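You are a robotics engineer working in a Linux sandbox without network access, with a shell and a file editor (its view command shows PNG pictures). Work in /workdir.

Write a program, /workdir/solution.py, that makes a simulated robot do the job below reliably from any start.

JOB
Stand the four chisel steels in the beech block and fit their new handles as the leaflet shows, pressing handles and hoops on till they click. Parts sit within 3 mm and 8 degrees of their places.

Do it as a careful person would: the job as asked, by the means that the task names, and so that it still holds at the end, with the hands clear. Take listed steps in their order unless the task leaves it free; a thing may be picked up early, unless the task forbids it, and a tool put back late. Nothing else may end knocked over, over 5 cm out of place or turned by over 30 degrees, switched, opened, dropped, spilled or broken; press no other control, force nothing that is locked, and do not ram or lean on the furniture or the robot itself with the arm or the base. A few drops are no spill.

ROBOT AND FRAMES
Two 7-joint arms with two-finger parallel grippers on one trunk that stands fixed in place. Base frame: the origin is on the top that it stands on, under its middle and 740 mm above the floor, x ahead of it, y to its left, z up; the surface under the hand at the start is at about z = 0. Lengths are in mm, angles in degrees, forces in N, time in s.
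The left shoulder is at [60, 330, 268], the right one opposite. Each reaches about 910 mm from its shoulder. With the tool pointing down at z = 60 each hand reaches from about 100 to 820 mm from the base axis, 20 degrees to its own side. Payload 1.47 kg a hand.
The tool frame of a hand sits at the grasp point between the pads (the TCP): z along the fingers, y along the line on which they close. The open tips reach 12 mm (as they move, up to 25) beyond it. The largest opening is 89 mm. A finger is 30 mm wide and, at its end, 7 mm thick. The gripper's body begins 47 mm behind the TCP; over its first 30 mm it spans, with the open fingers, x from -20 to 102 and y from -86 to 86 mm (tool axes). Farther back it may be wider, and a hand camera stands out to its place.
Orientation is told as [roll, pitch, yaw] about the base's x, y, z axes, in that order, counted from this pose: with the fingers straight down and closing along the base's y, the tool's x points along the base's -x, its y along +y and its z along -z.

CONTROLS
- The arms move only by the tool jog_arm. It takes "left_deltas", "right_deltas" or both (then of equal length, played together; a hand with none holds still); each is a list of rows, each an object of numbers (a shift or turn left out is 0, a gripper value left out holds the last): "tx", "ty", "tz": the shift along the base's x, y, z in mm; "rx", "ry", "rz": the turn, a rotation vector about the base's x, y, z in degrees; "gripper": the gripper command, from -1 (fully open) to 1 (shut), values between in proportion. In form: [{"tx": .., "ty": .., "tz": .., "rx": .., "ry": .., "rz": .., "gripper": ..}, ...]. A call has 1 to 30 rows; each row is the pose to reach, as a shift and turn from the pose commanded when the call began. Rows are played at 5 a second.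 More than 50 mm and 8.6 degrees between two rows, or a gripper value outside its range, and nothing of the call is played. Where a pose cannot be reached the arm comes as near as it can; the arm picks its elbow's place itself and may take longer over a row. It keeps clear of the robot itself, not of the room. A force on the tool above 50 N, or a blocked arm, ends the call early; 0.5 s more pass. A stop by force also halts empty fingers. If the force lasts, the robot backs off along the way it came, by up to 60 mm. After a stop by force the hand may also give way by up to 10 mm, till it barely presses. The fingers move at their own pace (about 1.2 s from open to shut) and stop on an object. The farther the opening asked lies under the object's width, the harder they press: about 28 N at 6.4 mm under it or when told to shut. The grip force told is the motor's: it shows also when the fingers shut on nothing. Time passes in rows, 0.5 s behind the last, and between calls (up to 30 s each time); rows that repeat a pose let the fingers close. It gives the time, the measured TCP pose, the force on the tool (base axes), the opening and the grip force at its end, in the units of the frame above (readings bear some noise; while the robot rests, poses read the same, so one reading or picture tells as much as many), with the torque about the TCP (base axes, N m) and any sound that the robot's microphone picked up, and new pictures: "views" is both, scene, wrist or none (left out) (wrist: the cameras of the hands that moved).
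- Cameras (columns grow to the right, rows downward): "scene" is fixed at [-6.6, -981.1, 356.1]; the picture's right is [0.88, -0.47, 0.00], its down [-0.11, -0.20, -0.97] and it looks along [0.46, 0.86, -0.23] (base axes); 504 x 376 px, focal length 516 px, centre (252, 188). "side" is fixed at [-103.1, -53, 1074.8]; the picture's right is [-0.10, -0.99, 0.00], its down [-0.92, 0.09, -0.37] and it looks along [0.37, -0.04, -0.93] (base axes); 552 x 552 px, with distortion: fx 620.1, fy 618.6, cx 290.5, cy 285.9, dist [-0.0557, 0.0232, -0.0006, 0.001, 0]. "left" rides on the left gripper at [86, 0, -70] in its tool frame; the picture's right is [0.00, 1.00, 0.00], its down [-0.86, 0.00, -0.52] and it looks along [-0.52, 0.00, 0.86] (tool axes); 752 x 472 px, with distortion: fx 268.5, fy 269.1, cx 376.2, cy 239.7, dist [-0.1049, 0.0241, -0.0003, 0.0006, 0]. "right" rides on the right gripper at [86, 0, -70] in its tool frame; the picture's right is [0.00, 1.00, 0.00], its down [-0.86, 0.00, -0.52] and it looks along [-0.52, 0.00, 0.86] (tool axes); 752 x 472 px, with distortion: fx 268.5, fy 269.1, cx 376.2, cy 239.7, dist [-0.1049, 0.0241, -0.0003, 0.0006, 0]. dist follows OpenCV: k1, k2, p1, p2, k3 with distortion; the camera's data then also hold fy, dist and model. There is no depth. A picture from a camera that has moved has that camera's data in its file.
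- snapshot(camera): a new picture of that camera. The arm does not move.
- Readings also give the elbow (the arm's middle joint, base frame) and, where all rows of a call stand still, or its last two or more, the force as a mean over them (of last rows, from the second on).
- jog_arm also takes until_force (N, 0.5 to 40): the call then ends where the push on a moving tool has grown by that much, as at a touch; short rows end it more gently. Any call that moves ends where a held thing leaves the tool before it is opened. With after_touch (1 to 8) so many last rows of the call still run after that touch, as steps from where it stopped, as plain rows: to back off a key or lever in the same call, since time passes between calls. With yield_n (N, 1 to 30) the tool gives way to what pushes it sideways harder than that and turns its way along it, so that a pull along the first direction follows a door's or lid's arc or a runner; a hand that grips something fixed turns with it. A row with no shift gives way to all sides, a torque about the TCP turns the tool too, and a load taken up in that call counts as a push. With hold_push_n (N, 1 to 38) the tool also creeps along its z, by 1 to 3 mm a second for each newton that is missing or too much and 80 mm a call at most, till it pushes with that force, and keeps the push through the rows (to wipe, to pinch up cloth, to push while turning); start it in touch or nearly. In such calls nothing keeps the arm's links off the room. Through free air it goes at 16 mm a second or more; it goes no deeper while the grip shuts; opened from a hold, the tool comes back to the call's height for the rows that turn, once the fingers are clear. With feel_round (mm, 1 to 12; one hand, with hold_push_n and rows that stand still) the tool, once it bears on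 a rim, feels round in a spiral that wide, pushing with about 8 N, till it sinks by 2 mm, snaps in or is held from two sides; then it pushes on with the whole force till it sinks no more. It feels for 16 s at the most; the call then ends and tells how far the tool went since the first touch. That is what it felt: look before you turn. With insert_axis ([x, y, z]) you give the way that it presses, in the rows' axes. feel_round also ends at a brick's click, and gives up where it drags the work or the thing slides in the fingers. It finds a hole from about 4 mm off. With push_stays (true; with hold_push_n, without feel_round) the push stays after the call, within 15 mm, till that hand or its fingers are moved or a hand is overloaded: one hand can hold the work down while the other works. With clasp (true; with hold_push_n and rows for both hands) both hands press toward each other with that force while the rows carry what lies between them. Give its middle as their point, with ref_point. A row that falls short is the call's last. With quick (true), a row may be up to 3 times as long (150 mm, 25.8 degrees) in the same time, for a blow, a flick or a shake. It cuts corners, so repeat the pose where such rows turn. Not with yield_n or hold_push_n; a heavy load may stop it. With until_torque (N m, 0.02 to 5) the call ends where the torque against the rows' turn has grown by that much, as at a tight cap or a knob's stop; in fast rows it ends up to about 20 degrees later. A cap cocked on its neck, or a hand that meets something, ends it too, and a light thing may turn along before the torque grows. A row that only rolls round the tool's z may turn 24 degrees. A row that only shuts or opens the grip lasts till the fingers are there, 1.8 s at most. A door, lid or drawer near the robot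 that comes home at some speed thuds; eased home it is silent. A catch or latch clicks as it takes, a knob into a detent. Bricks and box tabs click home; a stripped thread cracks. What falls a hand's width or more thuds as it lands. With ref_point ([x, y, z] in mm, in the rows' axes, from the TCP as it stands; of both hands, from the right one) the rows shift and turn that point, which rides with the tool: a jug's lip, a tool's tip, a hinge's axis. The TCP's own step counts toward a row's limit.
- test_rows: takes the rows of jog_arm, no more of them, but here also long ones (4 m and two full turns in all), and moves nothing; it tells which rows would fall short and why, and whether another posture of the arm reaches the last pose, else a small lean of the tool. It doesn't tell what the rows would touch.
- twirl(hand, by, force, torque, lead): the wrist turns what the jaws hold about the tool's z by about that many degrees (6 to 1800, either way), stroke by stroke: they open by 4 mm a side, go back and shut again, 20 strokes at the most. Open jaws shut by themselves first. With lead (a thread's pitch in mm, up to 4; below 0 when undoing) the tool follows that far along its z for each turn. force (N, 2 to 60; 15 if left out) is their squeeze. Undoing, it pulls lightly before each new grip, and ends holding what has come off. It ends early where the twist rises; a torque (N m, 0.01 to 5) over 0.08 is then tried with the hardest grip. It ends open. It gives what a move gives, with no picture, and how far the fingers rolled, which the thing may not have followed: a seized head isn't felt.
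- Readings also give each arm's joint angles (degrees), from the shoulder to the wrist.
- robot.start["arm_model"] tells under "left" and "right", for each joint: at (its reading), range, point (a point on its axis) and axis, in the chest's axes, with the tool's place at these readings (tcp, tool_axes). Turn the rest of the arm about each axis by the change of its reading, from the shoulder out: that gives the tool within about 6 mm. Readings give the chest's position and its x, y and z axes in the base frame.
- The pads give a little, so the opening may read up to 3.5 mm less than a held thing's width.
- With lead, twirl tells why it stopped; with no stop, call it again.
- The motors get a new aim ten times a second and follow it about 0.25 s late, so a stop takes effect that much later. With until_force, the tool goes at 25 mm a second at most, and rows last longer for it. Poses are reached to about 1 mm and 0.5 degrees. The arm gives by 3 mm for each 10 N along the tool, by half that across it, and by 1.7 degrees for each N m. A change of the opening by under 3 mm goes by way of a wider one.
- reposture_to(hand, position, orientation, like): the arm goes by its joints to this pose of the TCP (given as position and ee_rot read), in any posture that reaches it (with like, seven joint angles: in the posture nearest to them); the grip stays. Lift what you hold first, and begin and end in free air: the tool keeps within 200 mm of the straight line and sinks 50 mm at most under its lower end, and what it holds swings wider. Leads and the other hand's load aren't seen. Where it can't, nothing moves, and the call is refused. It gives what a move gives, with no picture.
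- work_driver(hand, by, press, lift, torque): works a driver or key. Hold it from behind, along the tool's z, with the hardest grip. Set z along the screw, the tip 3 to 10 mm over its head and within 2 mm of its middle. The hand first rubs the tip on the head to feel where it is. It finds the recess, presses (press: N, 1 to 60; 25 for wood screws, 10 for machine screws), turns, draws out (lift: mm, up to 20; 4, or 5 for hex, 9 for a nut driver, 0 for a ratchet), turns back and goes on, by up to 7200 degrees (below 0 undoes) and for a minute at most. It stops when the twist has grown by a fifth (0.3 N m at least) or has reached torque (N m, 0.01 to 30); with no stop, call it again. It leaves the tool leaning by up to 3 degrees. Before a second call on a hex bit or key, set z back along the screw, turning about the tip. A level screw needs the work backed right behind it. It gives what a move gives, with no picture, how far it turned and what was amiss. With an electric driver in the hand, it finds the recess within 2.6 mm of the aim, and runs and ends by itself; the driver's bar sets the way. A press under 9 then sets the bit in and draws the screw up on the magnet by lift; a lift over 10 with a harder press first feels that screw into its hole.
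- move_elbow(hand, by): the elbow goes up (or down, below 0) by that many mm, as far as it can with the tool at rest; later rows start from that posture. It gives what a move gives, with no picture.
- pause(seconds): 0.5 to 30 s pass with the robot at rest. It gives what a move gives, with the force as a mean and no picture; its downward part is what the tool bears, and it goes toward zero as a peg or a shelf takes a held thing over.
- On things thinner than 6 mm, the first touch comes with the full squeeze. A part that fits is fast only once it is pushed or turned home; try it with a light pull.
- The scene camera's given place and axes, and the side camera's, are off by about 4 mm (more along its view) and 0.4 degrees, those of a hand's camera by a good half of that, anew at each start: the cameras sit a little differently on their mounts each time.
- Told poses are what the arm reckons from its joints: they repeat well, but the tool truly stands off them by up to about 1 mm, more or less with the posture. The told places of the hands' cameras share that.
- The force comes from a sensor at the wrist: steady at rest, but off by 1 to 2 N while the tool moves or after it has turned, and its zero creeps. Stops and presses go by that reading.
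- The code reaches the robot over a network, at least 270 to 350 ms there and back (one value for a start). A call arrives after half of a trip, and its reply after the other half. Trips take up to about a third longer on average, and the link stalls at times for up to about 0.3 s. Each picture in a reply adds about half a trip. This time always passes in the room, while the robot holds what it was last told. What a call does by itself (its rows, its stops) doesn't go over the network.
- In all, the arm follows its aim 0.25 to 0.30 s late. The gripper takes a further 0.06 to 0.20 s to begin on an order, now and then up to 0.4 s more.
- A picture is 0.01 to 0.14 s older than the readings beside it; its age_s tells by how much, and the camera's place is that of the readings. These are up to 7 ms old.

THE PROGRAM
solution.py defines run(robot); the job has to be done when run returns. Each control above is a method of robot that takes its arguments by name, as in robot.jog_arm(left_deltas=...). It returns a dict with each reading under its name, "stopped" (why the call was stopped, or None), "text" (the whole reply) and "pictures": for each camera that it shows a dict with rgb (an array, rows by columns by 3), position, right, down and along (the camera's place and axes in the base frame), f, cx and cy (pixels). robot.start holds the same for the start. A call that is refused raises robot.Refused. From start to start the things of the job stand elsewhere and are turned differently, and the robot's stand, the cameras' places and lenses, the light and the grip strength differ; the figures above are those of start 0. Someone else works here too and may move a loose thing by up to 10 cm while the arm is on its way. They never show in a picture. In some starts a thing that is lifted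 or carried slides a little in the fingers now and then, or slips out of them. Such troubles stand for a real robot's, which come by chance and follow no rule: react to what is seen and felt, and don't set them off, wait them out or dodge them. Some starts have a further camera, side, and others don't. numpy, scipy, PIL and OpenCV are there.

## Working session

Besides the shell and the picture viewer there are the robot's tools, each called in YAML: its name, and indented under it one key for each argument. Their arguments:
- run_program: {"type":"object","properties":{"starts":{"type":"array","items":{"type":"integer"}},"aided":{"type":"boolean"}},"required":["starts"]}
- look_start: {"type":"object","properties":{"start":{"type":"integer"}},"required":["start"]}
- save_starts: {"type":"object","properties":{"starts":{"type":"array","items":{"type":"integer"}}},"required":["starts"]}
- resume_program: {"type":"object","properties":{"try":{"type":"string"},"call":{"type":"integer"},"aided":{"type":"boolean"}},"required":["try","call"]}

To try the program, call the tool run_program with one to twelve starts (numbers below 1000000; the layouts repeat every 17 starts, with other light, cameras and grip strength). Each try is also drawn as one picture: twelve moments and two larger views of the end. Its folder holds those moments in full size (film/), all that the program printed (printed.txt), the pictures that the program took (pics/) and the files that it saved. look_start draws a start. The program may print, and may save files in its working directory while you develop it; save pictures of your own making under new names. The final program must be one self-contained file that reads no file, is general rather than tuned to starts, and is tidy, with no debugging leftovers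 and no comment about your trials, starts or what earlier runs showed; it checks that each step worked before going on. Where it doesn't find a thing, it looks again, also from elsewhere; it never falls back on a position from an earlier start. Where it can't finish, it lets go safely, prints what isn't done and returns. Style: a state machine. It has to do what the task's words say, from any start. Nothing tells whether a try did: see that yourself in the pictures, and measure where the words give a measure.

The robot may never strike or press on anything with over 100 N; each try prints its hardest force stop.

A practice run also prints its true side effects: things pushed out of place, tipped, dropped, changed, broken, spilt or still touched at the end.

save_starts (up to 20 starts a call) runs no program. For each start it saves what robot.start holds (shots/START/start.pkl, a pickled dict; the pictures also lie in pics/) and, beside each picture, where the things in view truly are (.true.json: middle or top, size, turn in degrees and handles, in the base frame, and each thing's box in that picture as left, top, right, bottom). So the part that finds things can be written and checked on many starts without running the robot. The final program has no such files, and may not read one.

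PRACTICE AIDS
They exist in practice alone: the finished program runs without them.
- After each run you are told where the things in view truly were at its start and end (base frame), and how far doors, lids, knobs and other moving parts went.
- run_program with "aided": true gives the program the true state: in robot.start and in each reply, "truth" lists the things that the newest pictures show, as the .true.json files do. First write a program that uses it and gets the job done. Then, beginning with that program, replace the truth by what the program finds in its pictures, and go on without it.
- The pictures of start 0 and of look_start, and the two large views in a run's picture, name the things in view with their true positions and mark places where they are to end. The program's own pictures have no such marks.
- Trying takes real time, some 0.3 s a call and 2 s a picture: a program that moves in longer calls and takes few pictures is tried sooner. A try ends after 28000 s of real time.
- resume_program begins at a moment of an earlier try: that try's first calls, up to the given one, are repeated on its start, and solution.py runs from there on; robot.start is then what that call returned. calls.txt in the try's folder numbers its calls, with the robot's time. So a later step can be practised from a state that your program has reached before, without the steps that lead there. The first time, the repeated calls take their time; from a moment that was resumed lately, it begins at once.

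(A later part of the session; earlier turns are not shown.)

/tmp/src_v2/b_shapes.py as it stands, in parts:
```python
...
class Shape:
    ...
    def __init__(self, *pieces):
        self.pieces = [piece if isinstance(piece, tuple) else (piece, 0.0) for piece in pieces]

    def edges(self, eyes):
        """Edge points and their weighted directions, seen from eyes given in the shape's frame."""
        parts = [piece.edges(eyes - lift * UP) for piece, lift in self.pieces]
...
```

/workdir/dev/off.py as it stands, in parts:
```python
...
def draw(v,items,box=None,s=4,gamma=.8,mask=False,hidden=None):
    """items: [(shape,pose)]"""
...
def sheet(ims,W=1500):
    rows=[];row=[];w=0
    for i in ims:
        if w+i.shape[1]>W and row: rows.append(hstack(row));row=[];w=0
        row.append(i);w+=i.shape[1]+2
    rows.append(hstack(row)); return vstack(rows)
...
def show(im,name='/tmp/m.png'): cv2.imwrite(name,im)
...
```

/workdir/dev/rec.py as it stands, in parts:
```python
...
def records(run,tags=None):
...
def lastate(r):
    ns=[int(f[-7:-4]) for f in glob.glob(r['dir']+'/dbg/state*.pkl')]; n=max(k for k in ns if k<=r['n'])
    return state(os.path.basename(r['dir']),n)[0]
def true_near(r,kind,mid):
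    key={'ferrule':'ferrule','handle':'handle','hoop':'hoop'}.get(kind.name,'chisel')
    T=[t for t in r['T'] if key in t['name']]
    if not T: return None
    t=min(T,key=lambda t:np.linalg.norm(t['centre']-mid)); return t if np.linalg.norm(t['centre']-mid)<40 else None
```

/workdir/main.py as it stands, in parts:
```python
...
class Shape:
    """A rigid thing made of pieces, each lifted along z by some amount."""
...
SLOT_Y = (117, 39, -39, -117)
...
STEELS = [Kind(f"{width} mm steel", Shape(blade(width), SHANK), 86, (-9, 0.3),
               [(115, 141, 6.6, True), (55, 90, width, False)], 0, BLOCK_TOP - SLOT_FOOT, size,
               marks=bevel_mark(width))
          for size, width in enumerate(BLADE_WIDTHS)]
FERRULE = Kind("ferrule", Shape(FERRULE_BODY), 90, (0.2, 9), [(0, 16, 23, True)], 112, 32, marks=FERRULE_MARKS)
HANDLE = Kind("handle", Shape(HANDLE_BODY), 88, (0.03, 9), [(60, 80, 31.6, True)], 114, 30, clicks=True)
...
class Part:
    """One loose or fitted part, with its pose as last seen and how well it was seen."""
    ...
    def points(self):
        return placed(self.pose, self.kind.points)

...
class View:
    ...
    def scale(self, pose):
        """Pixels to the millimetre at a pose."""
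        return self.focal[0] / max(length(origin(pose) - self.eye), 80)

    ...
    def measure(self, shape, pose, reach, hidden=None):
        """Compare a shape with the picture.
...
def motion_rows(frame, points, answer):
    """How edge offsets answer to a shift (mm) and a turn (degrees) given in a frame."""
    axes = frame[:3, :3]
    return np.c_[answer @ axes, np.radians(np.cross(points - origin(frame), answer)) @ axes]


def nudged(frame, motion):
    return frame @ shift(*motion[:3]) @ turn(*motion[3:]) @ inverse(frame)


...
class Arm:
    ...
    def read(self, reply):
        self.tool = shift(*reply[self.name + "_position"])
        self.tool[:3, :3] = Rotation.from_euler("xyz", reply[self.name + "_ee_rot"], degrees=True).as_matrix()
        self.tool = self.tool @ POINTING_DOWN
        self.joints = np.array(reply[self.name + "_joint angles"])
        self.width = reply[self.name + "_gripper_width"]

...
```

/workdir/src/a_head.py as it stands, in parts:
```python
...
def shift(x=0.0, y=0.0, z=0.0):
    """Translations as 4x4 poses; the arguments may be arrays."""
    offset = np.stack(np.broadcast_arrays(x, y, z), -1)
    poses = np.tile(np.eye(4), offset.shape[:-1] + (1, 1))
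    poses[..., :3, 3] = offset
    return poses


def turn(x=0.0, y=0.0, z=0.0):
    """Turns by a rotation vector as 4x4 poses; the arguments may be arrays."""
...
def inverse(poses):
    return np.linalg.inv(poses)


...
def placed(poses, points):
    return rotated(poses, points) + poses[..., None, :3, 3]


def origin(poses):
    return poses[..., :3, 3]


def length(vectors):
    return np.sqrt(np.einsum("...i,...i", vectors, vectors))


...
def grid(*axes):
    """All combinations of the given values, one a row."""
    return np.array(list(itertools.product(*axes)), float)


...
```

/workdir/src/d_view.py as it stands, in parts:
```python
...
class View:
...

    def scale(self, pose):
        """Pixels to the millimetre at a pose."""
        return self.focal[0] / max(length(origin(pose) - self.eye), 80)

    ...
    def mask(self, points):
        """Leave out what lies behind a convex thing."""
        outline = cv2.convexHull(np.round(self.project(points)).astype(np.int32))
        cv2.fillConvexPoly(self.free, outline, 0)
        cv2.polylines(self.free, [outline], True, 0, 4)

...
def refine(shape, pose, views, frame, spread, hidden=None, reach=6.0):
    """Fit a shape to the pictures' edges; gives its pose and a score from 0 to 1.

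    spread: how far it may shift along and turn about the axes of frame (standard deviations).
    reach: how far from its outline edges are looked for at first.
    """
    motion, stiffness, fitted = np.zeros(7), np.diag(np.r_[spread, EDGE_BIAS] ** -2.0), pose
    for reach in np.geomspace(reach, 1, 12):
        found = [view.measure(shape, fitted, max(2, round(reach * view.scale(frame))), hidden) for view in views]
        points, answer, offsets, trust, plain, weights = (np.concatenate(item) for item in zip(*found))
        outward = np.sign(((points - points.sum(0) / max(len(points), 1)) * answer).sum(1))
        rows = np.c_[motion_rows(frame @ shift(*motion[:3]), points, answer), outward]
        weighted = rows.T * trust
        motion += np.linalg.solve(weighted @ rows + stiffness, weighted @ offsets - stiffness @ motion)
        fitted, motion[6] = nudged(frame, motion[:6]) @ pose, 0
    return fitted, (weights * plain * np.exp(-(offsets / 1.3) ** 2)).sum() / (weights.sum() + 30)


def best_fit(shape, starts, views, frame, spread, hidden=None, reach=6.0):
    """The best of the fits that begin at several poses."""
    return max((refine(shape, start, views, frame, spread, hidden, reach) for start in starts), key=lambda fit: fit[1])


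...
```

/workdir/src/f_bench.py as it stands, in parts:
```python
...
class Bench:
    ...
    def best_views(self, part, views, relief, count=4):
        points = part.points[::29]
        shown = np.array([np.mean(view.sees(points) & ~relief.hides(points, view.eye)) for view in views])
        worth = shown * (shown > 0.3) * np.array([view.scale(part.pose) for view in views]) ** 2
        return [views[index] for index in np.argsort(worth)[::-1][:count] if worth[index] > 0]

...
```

View /tmp/m.png

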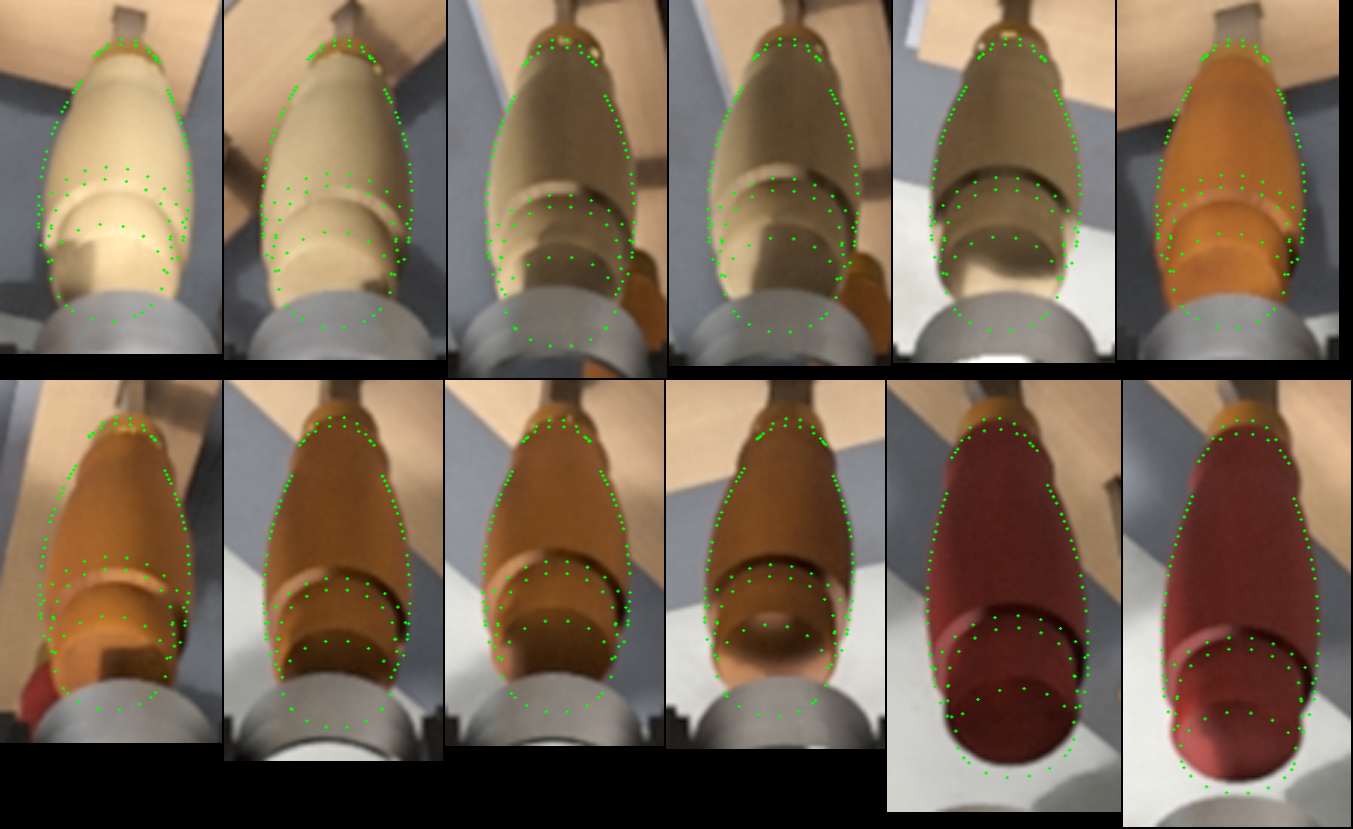

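```bash
cd /workdir/dev; cat > t_seat2.py <<'E'
from rec import *
R=[r for r in records(sys.argv[1],['measure_seat','held'])]
for i,r in enumerate(R):
    if r['tag']!='measure_seat' or r['kind']!='handle': continue
    v=r['V'][0]; h=R[i-1]; v.mask(placed(h['pose'],h['K'].points[::3])); pivot=r['frame']; B=lastate(r)
    shape=Shape((HANDLE_BODY,114.))
    for a,b in grid((-.7,.7),(0,2)):
        st=pivot@turn(a,b)@shift(z=-42)
        foot,sc=refine(shape,st,[v],pivot,[1.2,1.2,.3,1,1,2],None,4); m=inverse(pivot)@foot
        mid=Part(HANDLE,foot@shift(z=114)).middle; t=true_near(r,HANDLE,mid)
        print(r['n'],a,b,'%.2f'%sc,origin(m),np.degrees(m[:2,2]),t['centre']-mid)
    if r['n']>500: break
E
python t_seat2.py 018_start3; sed -n '/def bft/,/return p,sc/p' hooks.py | head -3; diff <(sed -n '/^def refine/,/^def best_fit/p' /tmp/src_v2/d_view.py) <(sed -n '/^def refine/,/^def best_fit/p' ../src/d_view.py)
```

```text
489 -0.7 0.0 0.16 [ -0.46  -0.53 -42.01] [0.25 0.44] [ 6.16 -0.05  0.11]
489 -0.7 2.0 0.28 [ -1.63  -1.11 -41.98] [2.1 0.6] [1.83 0.02 0.2 ]
489 0.7 0.0 0.22 [ -0.28   0.48 -42.01] [-0.14 -0.6 ] [7.15 2.04 0.12]
489 0.7 2.0 0.30 [ -1.48   0.71 -41.96] [ 2.26 -0.54] [1.17 1.62 0.2 ]
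493 -0.7 0.0 0.08 [ -0.05  -0.25 -42.  ] [0.14 0.55] [ 6.1  -0.68  0.1 ]
493 -0.7 2.0 0.28 [ -1.6   -0.56 -41.96] [2.31 0.62] [ 1.15 -0.59  0.2 ]
493 0.7 0.0 0.13 [  0.1    0.43 -42.  ] [-0.27 -0.62] [7.16 2.17 0.11]
493 0.7 2.0 0.22 [ -1.41   0.11 -41.96] [ 2.11 -0.46] [1.54 1.96 0.18]
497 -0.7 0.0 0.07 [  0.14  -0.39 -42.  ] [0.1  0.72] [ 6.03 -1.05  0.11]
497 -0.7 2.0 0.22 [ -1.51  -0.78 -41.96] [2.22 0.8 ] [ 1.33 -0.91  0.2 ]
497 0.7 0.0 0.08 [  0.12   0.61 -42.  ] [ 0.17 -0.74] [5.84 2.32 0.11]
497 0.7 2.0 0.37 [ -1.47   0.59 -41.97] [ 2.43 -0.81] [0.65 2.53 0.24]
498 -0.7 0.0 0.05 [  0.09  -0.61 -41.99] [-0.18  0.73] [ 6.91 -0.84  0.1 ]
498 -0.7 2.0 0.22 [ -1.69  -0.55 -41.97] [2.31 0.73] [ 1.25 -0.9   0.21]
498 0.7 0.0 0.08 [  0.09   0.53 -42.  ] [ 0.07 -0.71] [6.16 2.31 0.11]
498 0.7 2.0 0.35 [ -1.06   0.88 -41.97] [ 2.24 -0.88] [0.82 2.46 0.21]
504 -0.7 0.0 0.16 [  0.02  -0.43 -42.  ] [-0.12  0.45] [ 6.78 -0.19  0.1 ]
504 -0.7 2.0 0.29 [ -1.51  -0.39 -41.97] [2.11 0.47] [ 1.67 -0.3   0.19]
504 0.7 0.0 0.25 [  0.11   0.62 -41.99] [-0.37 -0.77] [7.46 2.41 0.11]
504 0.7 2.0 0.38 [ -1.1    0.56 -41.98] [ 1.86 -0.41] [2.   1.39 0.17]
    def bft(shape,starts,views,frame,spread,hidden=None,reach=6.0):
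        p,sc=bf(shape,starts,views,frame,spread,hidden,reach); fr=sys._getframe(1); who=fr.f_code.co_name
        if who=='fit':
7c7
<     motion, stiffness, fitted = np.zeros(6), np.diag(1 / np.square(spread, dtype=float)), pose
---
>     motion, stiffness, fitted = np.zeros(7), np.diag(np.r_[spread, EDGE_BIAS] ** -2.0), pose
11c11,12
<         rows = motion_rows(frame @ shift(*motion[:3]), points, answer)
---
>         outward = np.sign(((points - points.sum(0) / max(len(points), 1)) * answer).sum(1))
>         rows = np.c_[motion_rows(frame @ shift(*motion[:3]), points, answer), outward]
14c15
<         fitted = nudged(frame, motion) @ pose
---
>         fitted, motion[6] = nudged(frame, motion[:6]) @ pose, 0
```

```bash
cd /workdir/dev; cat > t_seat3.py <<'E'
from rec import *
R=[r for r in records(sys.argv[1],['measure_seat','held'])]
ims=[]
for i,r in enumerate(R):
    if r['tag']!='measure_seat' or r['n']!=int(sys.argv[2]): continue
    v=r['V'][0]; h=R[i-1]; v.mask(placed(h['pose'],h['K'].points[::3])); pivot=r['frame']
    shape=Shape((HANDLE_BODY,114.))
    pose=pivot@turn(.7,2)@shift(z=-42); frame=pivot; views=[v]; spread=[1.2,1.2,.3,1,1,2]; hidden=None
    motion, stiffness, fitted = np.zeros(7), np.diag(np.r_[spread, EDGE_BIAS] ** -2.0), pose
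    for reach in np.geomspace(4, 1, 12):
        found = [view.measure(shape, fitted, max(2, round(reach * view.scale(frame))), hidden) for view in views]
        points, answer, offsets, trust, plain, weights = (np.concatenate(item) for item in zip(*found))
        outward = np.sign(((points - points.sum(0) / max(len(points), 1)) * answer).sum(1))
        rows = np.c_[motion_rows(frame @ shift(*motion[:3]), points, answer), outward]
        weighted = rows.T * trust
        motion += np.linalg.solve(weighted @ rows + stiffness, weighted @ offsets - stiffness @ motion)
        print(max(2, round(reach * v.scale(frame))),len(points),trust.sum().round(1),motion)
        fitted, motion[6] = nudged(frame, motion[:6]) @ pose, 0
    print(v.scale(frame),v.scale(fitted@shift(z=220)))
E
python t_seat3.py 018_start3 497
```

```text
3 90 20.7 [ 0.39 -0.01 -0.    0.01 -0.06 -0.   -0.03]
3 90 22.6 [ 0.48  0.07 -0.    0.08 -0.01 -0.01 -0.1 ]
3 90 23.5 [ 0.52  0.17 -0.01  0.14  0.06 -0.02 -0.18]
2 90 18.8 [ 0.41  0.28  0.    0.2   0.16 -0.02 -0.19]
2 90 19.3 [ 0.37  0.33  0.    0.24  0.23 -0.02 -0.14]
2 90 23.6 [ 0.38  0.33 -0.    0.26  0.25 -0.02 -0.11]
2 90 26.2 [ 0.37  0.21 -0.    0.2   0.29 -0.01 -0.04]
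2 90 24.6 [ 0.35  0.09 -0.01  0.15  0.34 -0.    0.01]
2 90 25.5 [ 0.35  0.03 -0.01  0.12  0.37  0.    0.06]
2 90 25.9 [ 0.35 -0.01 -0.01  0.11  0.39  0.    0.08]
2 90 26.2 [ 0.32 -0.02 -0.01  0.1   0.42  0.01  0.08]
2 90 25.0 [ 0.32 -0.   -0.01  0.11  0.43  0.01  0.07]
0.8625637916379638 1.813444073119628
```

```bash
cd /workdir; cp -r src /tmp/src_v3; python - <<'E'
import re
def sub(f,a,b,n=1):
    s=open(f).read(); assert s.count(a)>=1,(f,a); open(f,'w').write(s.replace(a,b) if n==0 else s.replace(a,b,n))
sub('src/b_shapes.py','''piece in pieces]

    def edges''','''piece in pieces]
        self.centre = self.edges(np.full((1, 3), 500.0))[0].mean(1)

    def edges''')
sub('src/d_view.py','''    def scale(self, pose):
        """Pixels to the millimetre at a pose."""
        return self.focal[0] / max(length(origin(pose) - self.eye), 80)''','''    def scale(self, point):
        """Pixels to the millimetre at a point."""
        return self.focal[0] / max(length(point - self.eye), 80)''')
sub('src/d_view.py','''    for reach in np.geomspace(reach, 1, 12):
        found = [view.measure(shape, fitted, max(2, round(reach * view.scale(frame))), hidden) for view in views]''','''    middle = placed(pose, shape.centre)[0]
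    for reach in np.geomspace(reach, 1, 12):
        found = [view.measure(shape, fitted, max(2, round(reach * view.scale(middle))), hidden) for view in views]''')
sub('src/f_bench.py','view.scale(part.pose)','view.scale(part.middle)')
E
cat > dev/sub.py <<'E'
def sub(f,a,b,n=1):
    f='/workdir/src/'+f if '/' not in f else f
    s=open(f).read(); assert s.count(a)>=1,(f,a); assert n==0 or s.count(a)==1,(f,a,s.count(a)); open(f,'w').write(s.replace(a,b))
E
bash dev/build.sh; cd dev; cat > t_seat2.py <<'E'
from rec import *
import collections
out=collections.defaultdict(list)
for run in sys.argv[1:]:
  R=[r for r in records(run,['measure_seat','held'])]
  for i,r in enumerate(R):
    if r['tag']!='measure_seat': continue
    v=r['V'][0]; h=R[i-1]; v.mask(placed(h['pose'],h['K'].points[::3])); pivot=r['frame']; K=r['K']
    size=int(np.argmin(np.abs(np.array(SLOT_Y)-(inverse(lastate(r).block)@pivot)[1,3])))
    kinds=[HANDLE] if K is HANDLE else [STEELS[size]]+[FERRULE]*(K is FERRULE)
    shape=Shape(*[(p,l+k.seat) for k in kinds for p,l in k.shape.pieces]); facing=turn(z=180*(r['pose'][:3,0]@pivot[:3,0]<0))
    line=f"{r['n']} {K.name[:6]} "
    for name,(G,reach) in dict(a=(grid((-.7,.7),(-2,0,2)),4),b=(grid((-.7,.7),(-2,0,2)),6),c=(grid([0],(-2,-1,0,1,2)),5),d=(grid((-1,0,1),(-2.4,-1.2,0,1.2,2.4)),4)).items():
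        foot,sc=best_fit(shape,[pivot@turn(a,b)@shift(z=-42)@facing for a,b in G],[v],pivot,[1.2,1.2,.3,1,1,2],None,reach); m=inverse(pivot)@foot
        mid=Part(K,foot@shift(z=K.seat)).middle; t=true_near(r,K,mid); e=t['centre']-mid
        line+=' | %.2f %s'%(sc,np.round(e[:2],1)); out[name,K.name[-5:]].append([sc,*e[:2]])
    if K is HANDLE: print(line)
for k,v in sorted(out.items(),key=lambda k:k[0][::-1]): v=np.array(v); print(k,len(v),v.mean(0),v.std(0),v[:,0].min())
E
python t_seat2.py 018_start3 018_start5
```

```text
489 handle  | 0.51 [-0.   0.6] | 0.51 [-0.2  0.7] | 0.51 [-0.1  0.6] | 0.52 [-0.   0.6]
493 handle  | 0.46 [-0.2  0.8] | 0.46 [-0.2  0.8] | 0.46 [-0.2  0.8] | 0.46 [-0.2  0.8]
497 handle  | 0.59 [-0.2  0.7] | 0.59 [-0.2  0.9] | 0.59 [-0.2  0.8] | 0.58 [-0.2  0.9]
498 handle  | 0.60 [-0.1  0.9] | 0.60 [-0.1  0.9] | 0.60 [-0.1  0.9] | 0.60 [-0.1  0.9]
504 handle  | 0.64 [0.2 0.9] | 0.64 [0.2 1. ] | 0.64 [0.2 0.9] | 0.64 [0.2 0.9]
523 handle  | 0.57 [-0.3  0.8] | 0.57 [-0.3  0.8] | 0.57 [-0.3  0.7] | 0.57 [-0.3  0.7]
527 handle  | 0.51 [-0.4  1. ] | 0.52 [-0.5  1. ] | 0.52 [-0.5  0.9] | 0.51 [-0.4  0.9]
531 handle  | 0.63 [0. 1.] | 0.63 [0. 1.] | 0.63 [-0.   0.9] | 0.63 [0.1 1. ]
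532 handle  | 0.60 [-0.2  0.9] | 0.60 [-0.2  0.9] | 0.60 [-0.2  1. ] | 0.60 [-0.1  1. ]
538 handle  | 0.61 [0.2 0.5] | 0.61 [0.2 0.5] | 0.60 [0.2 0.4] | 0.61 [0.3 0.5]
557 handle  | 0.68 [-0.2  0.8] | 0.68 [-0.2  0.8] | 0.68 [-0.2  0.8] | 0.68 [-0.2  0.8]
558 handle  | 0.65 [-0.1  0.8] | 0.65 [-0.2  0.8] | 0.65 [-0.2  0.7] | 0.65 [-0.1  0.8]
564 handle  | 0.57 [-0.6  0.6] | 0.57 [-0.6  0.6] | 0.58 [-0.5  0.5] | 0.57 [-0.5  0.5]
568 handle  | 0.54 [-0.3  0.5] | 0.54 [-0.3  0.5] | 0.54 [-0.3  0.5] | 0.54 [-0.2  0.5]
569 handle  | 0.49 [-0.4  0.7] | 0.49 [-0.4  0.7] | 0.48 [-0.4  0.7] | 0.49 [-0.3  0.7]
573 handle  | 0.66 [-0.1  0.5] | 0.66 [-0.1  0.5] | 0.66 [-0.1  0.5] | 0.66 [-0.   0.5]
655 handle  | 0.62 [-0.5  0.7] | 0.62 [-0.5  0.7] | 0.62 [-0.5  0.7] | 0.62 [-0.5  0.7]
508 handle  | 0.60 [-0.8  0.7] | 0.60 [-0.8  0.7] | 0.59 [-0.9  0.6] | 0.60 [-0.8  0.7]
527 handle  | 0.64 [-0.6  0.6] | 0.64 [-0.6  0.6] | 0.64 [-0.6  0.6] | 0.65 [-0.6  0.6]
546 handle  | 0.68 [-0.5  0.6] | 0.68 [-0.5  0.6] | 0.68 [-0.5  0.6] | 0.68 [-0.4  0.6]
565 handle  | 0.63 [-0.7  0.6] | 0.62 [-0.7  0.6] | 0.63 [-0.7  0.6] | 0.63 [-0.7  0.6]
('a', 'andle') 21 [ 0.59 -0.27  0.72] [0.06 0.27 0.16] 0.4613346737513638
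('b', 'andle') 21 [ 0.59 -0.28  0.74] [0.06 0.27 0.16] 0.4632820292948712
('c', 'andle') 21 [ 0.59 -0.29  0.7 ] [0.06 0.27 0.16] 0.46103940525896825
('d', 'andle') 21 [ 0.59 -0.24  0.72] [0.06 0.28 0.16] 0.46115370758143204
('a', 'rrule') 13 [0.45 0.16 0.75] [0.04 1.15 0.44] 0.3732239932966682
('b', 'rrule') 13 [0.45 0.15 0.75] [0.04 1.15 0.43] 0.3775720641601952
('c', 'rrule') 13 [0.45 0.2  0.72] [0.04 1.1  0.4 ] 0.3744717227342074
('d', 'rrule') 13 [0.45 0.17 0.75] [0.04 1.16 0.41] 0.3770308358367576
('a', 'steel') 9 [0.53 0.78 0.5 ] [0.03 0.95 0.43] 0.4793552689658444
('b', 'steel') 9 [0.53 0.79 0.5 ] [0.03 1.03 0.41] 0.4791427602551409
('c', 'steel') 9 [0.53 0.71 0.5 ] [0.03 0.94 0.35] 0.47637511781789676
('d', 'steel') 9 [0.53 0.63 0.54] [0.03 0.93 0.44] 0.48613259827334887
```

```bash
cd /workdir/dev; cat > t_seat2.py <<'E'
from rec import *
ims=[]
for run in sys.argv[1:]:
  R=[r for r in records(run,['measure_seat','held'])]
  for i,r in enumerate(R):
    if r['tag']!='measure_seat' or r['K'] is HANDLE: continue
    v=r['V'][0]; h=R[i-1]; v.mask(placed(h['pose'],h['K'].points[::3])); pivot=r['frame']; K=r['K']
    size=int(np.argmin(np.abs(np.array(SLOT_Y)-(inverse(lastate(r).block)@pivot)[1,3])))
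    kinds=[HANDLE] if K is HANDLE else [STEELS[size]]+[FERRULE]*(K is FERRULE)
    shape=Shape(*[(p,l+k.seat) for k in kinds for p,l in k.shape.pieces]); facing=turn(z=180*(r['pose'][:3,0]@pivot[:3,0]<0))
    line=f"{r['n']} {K.name[:6]} "
    G,reach=grid([0],(-2,-1,0,1,2)),5
    foot,sc=best_fit(shape,[pivot@turn(a,b)@shift(z=-42)@facing for a,b in G],[v],pivot,[1.2,1.2,.3,1,1,2],None,reach); m=inverse(pivot)@foot
    mid=Part(K,foot@shift(z=K.seat)).middle; t=true_near(r,K,mid); e=t['centre']-mid
    print(line,'%.2f'%sc,e,t['tilt'],t['centre'],np.degrees(m[:2,2]),origin(m@shift(z=42)),v.eye-mid)
    ims.append(draw(v,[(shape,foot)],s=3))
show(sheet(ims,1500))
E
python t_seat2.py 018_start3 018_start5
```

```text
217 10 mm   0.51 [0.91 0.09 0.3 ] 2 [336.0, 117.0, 100.0] [1.71 0.3 ] [1.65 0.38 0.06] [-52.85 -60.06 193.08]
236 16 mm   0.56 [1.65 0.54 0.43] 1 [336.0, 39.0, 100.0] [ 1.57 -0.04] [0.83 0.11 0.  ] [ 61.96  62.11 188.69]
256 22 mm   0.56 [2.29 0.19 0.42] 0 [335.0, -39.0, 100.0] [ 0.14 -0.23] [-0.21  0.56  0.07] [ 56.17 -93.74 141.85]
294 30 mm   0.58 [1.7  0.42 0.55] 1 [336.0, -117.0, 100.0] [0.48 0.01] [1.05 0.21 0.02] [  2.47 -88.19 190.95]
313 ferrul  0.38 [0.15 0.68 0.43] 2 [338.0, 118.0, 148.0] [2.91 0.29] [1.34 0.59 0.01] [-53.59  57.48 188.72]
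314 ferrul  0.37 [0.18 0.64 0.44] 2 [338.0, 118.0, 148.0] [2.89 0.33] [1.34 0.58 0.01] [-46.2   57.65 190.58]
332 ferrul  0.41 [-0.27  0.94  0.49] 2 [338.0, 40.0, 148.0] [2.83 0.07] [1.73 0.63 0.02] [-58.51  59.94 189.78]
333 ferrul  0.40 [-0.42  0.93  0.5 ] 2 [338.0, 40.0, 148.0] [2.96 0.14] [1.7  0.55 0.02] [-51.42  62.71 189.84]
354 ferrul  0.49 [ 1.78 -0.17  0.48] 0 [335.0, -40.0, 148.0] [ 0.5  -0.02] [-0.31 -0.12  0.01] [-40.83 -75.75 190.19]
466 ferrul  0.48 [2.28 0.89 0.58] 0 [335.0, -118.0, 148.0] [-0.37 -0.19] [ 0.22 -0.95 -0.01] [121.41  34.28  83.55]
467 ferrul  0.47 [2.17 0.56 0.6 ] 0 [335.0, -118.0, 148.0] [-0.28 -0.15] [ 0.22 -0.69 -0.03] [117.01  33.46  87.87]
284 10 mm   0.52 [0.16 1.11 0.44] 1 [336.0, 17.0, 100.0] [ 0.79 -0.43] [-1.18 -0.72  0.02] [  4.39  81.39 187.18]
304 16 mm   0.50 [0.52 0.83 0.4 ] 1 [336.0, -61.0, 100.0] [ 0.59 -0.38] [-1.52 -0.46  0.08] [ 84.97 -21.23 184.13]
305 16 mm   0.50 [0.21 0.89 0.43] 1 [336.0, -61.0, 100.0] [ 0.32 -0.25] [-1.07 -0.6   0.05] [ 77.23 -19.38 188.15]
324 22 mm   0.48 [-0.55  0.33  0.48] 1 [336.0, -139.0, 100.0] [-0.31 -0.59] [-0.06  0.14  0.02] [-36.1  -72.75 187.54]
410 30 mm   0.53 [-0.5   0.09  0.51] 1 [334.0, -217.0, 100.0] [-1.1   0.05] [-1.78  0.04  0.01] [  0.21  85.94 190.07]
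433 ferrul  0.42 [-1.11  1.66  0.66] 1 [337.0, 18.0, 148.0] [-0.24 -0.56] [ 1.83  0.27 -0.2 ] [103.21 -62.27  79.59]
450 ferrul  0.47 [-0.34  0.36  0.46] 1 [337.0, -61.0, 148.0] [ 0.69 -0.33] [-0.29  0.26  0.03] [ 58.3  -59.96 190.62]
451 ferrul  0.48 [-0.46  0.45  0.46] 1 [337.0, -61.0, 148.0] [ 1.19 -0.34] [-0.83  0.18  0.04] [ 62.87 -62.46 187.69]
469 ferrul  0.46 [-0.36  0.79  0.5 ] 2 [338.0, -139.0, 148.0] [ 1.38 -0.45] [-0.28 -0.01  0.02] [ 57.58 -61.73 189.44]
470 ferrul  0.49 [0.1  0.94 0.5 ] 2 [338.0, -139.0, 148.0] [ 0.82 -0.3 ] [ 0.02 -0.36  0.01] [ 63.92 -61.18 187.84]
489 ferrul  0.48 [-1.11  0.66  0.46] 1 [333.0, -216.0, 148.0] [-0.96  0.09] [-1.43  0.39  0.07] [ 88.67 -53.63 166.03]
```

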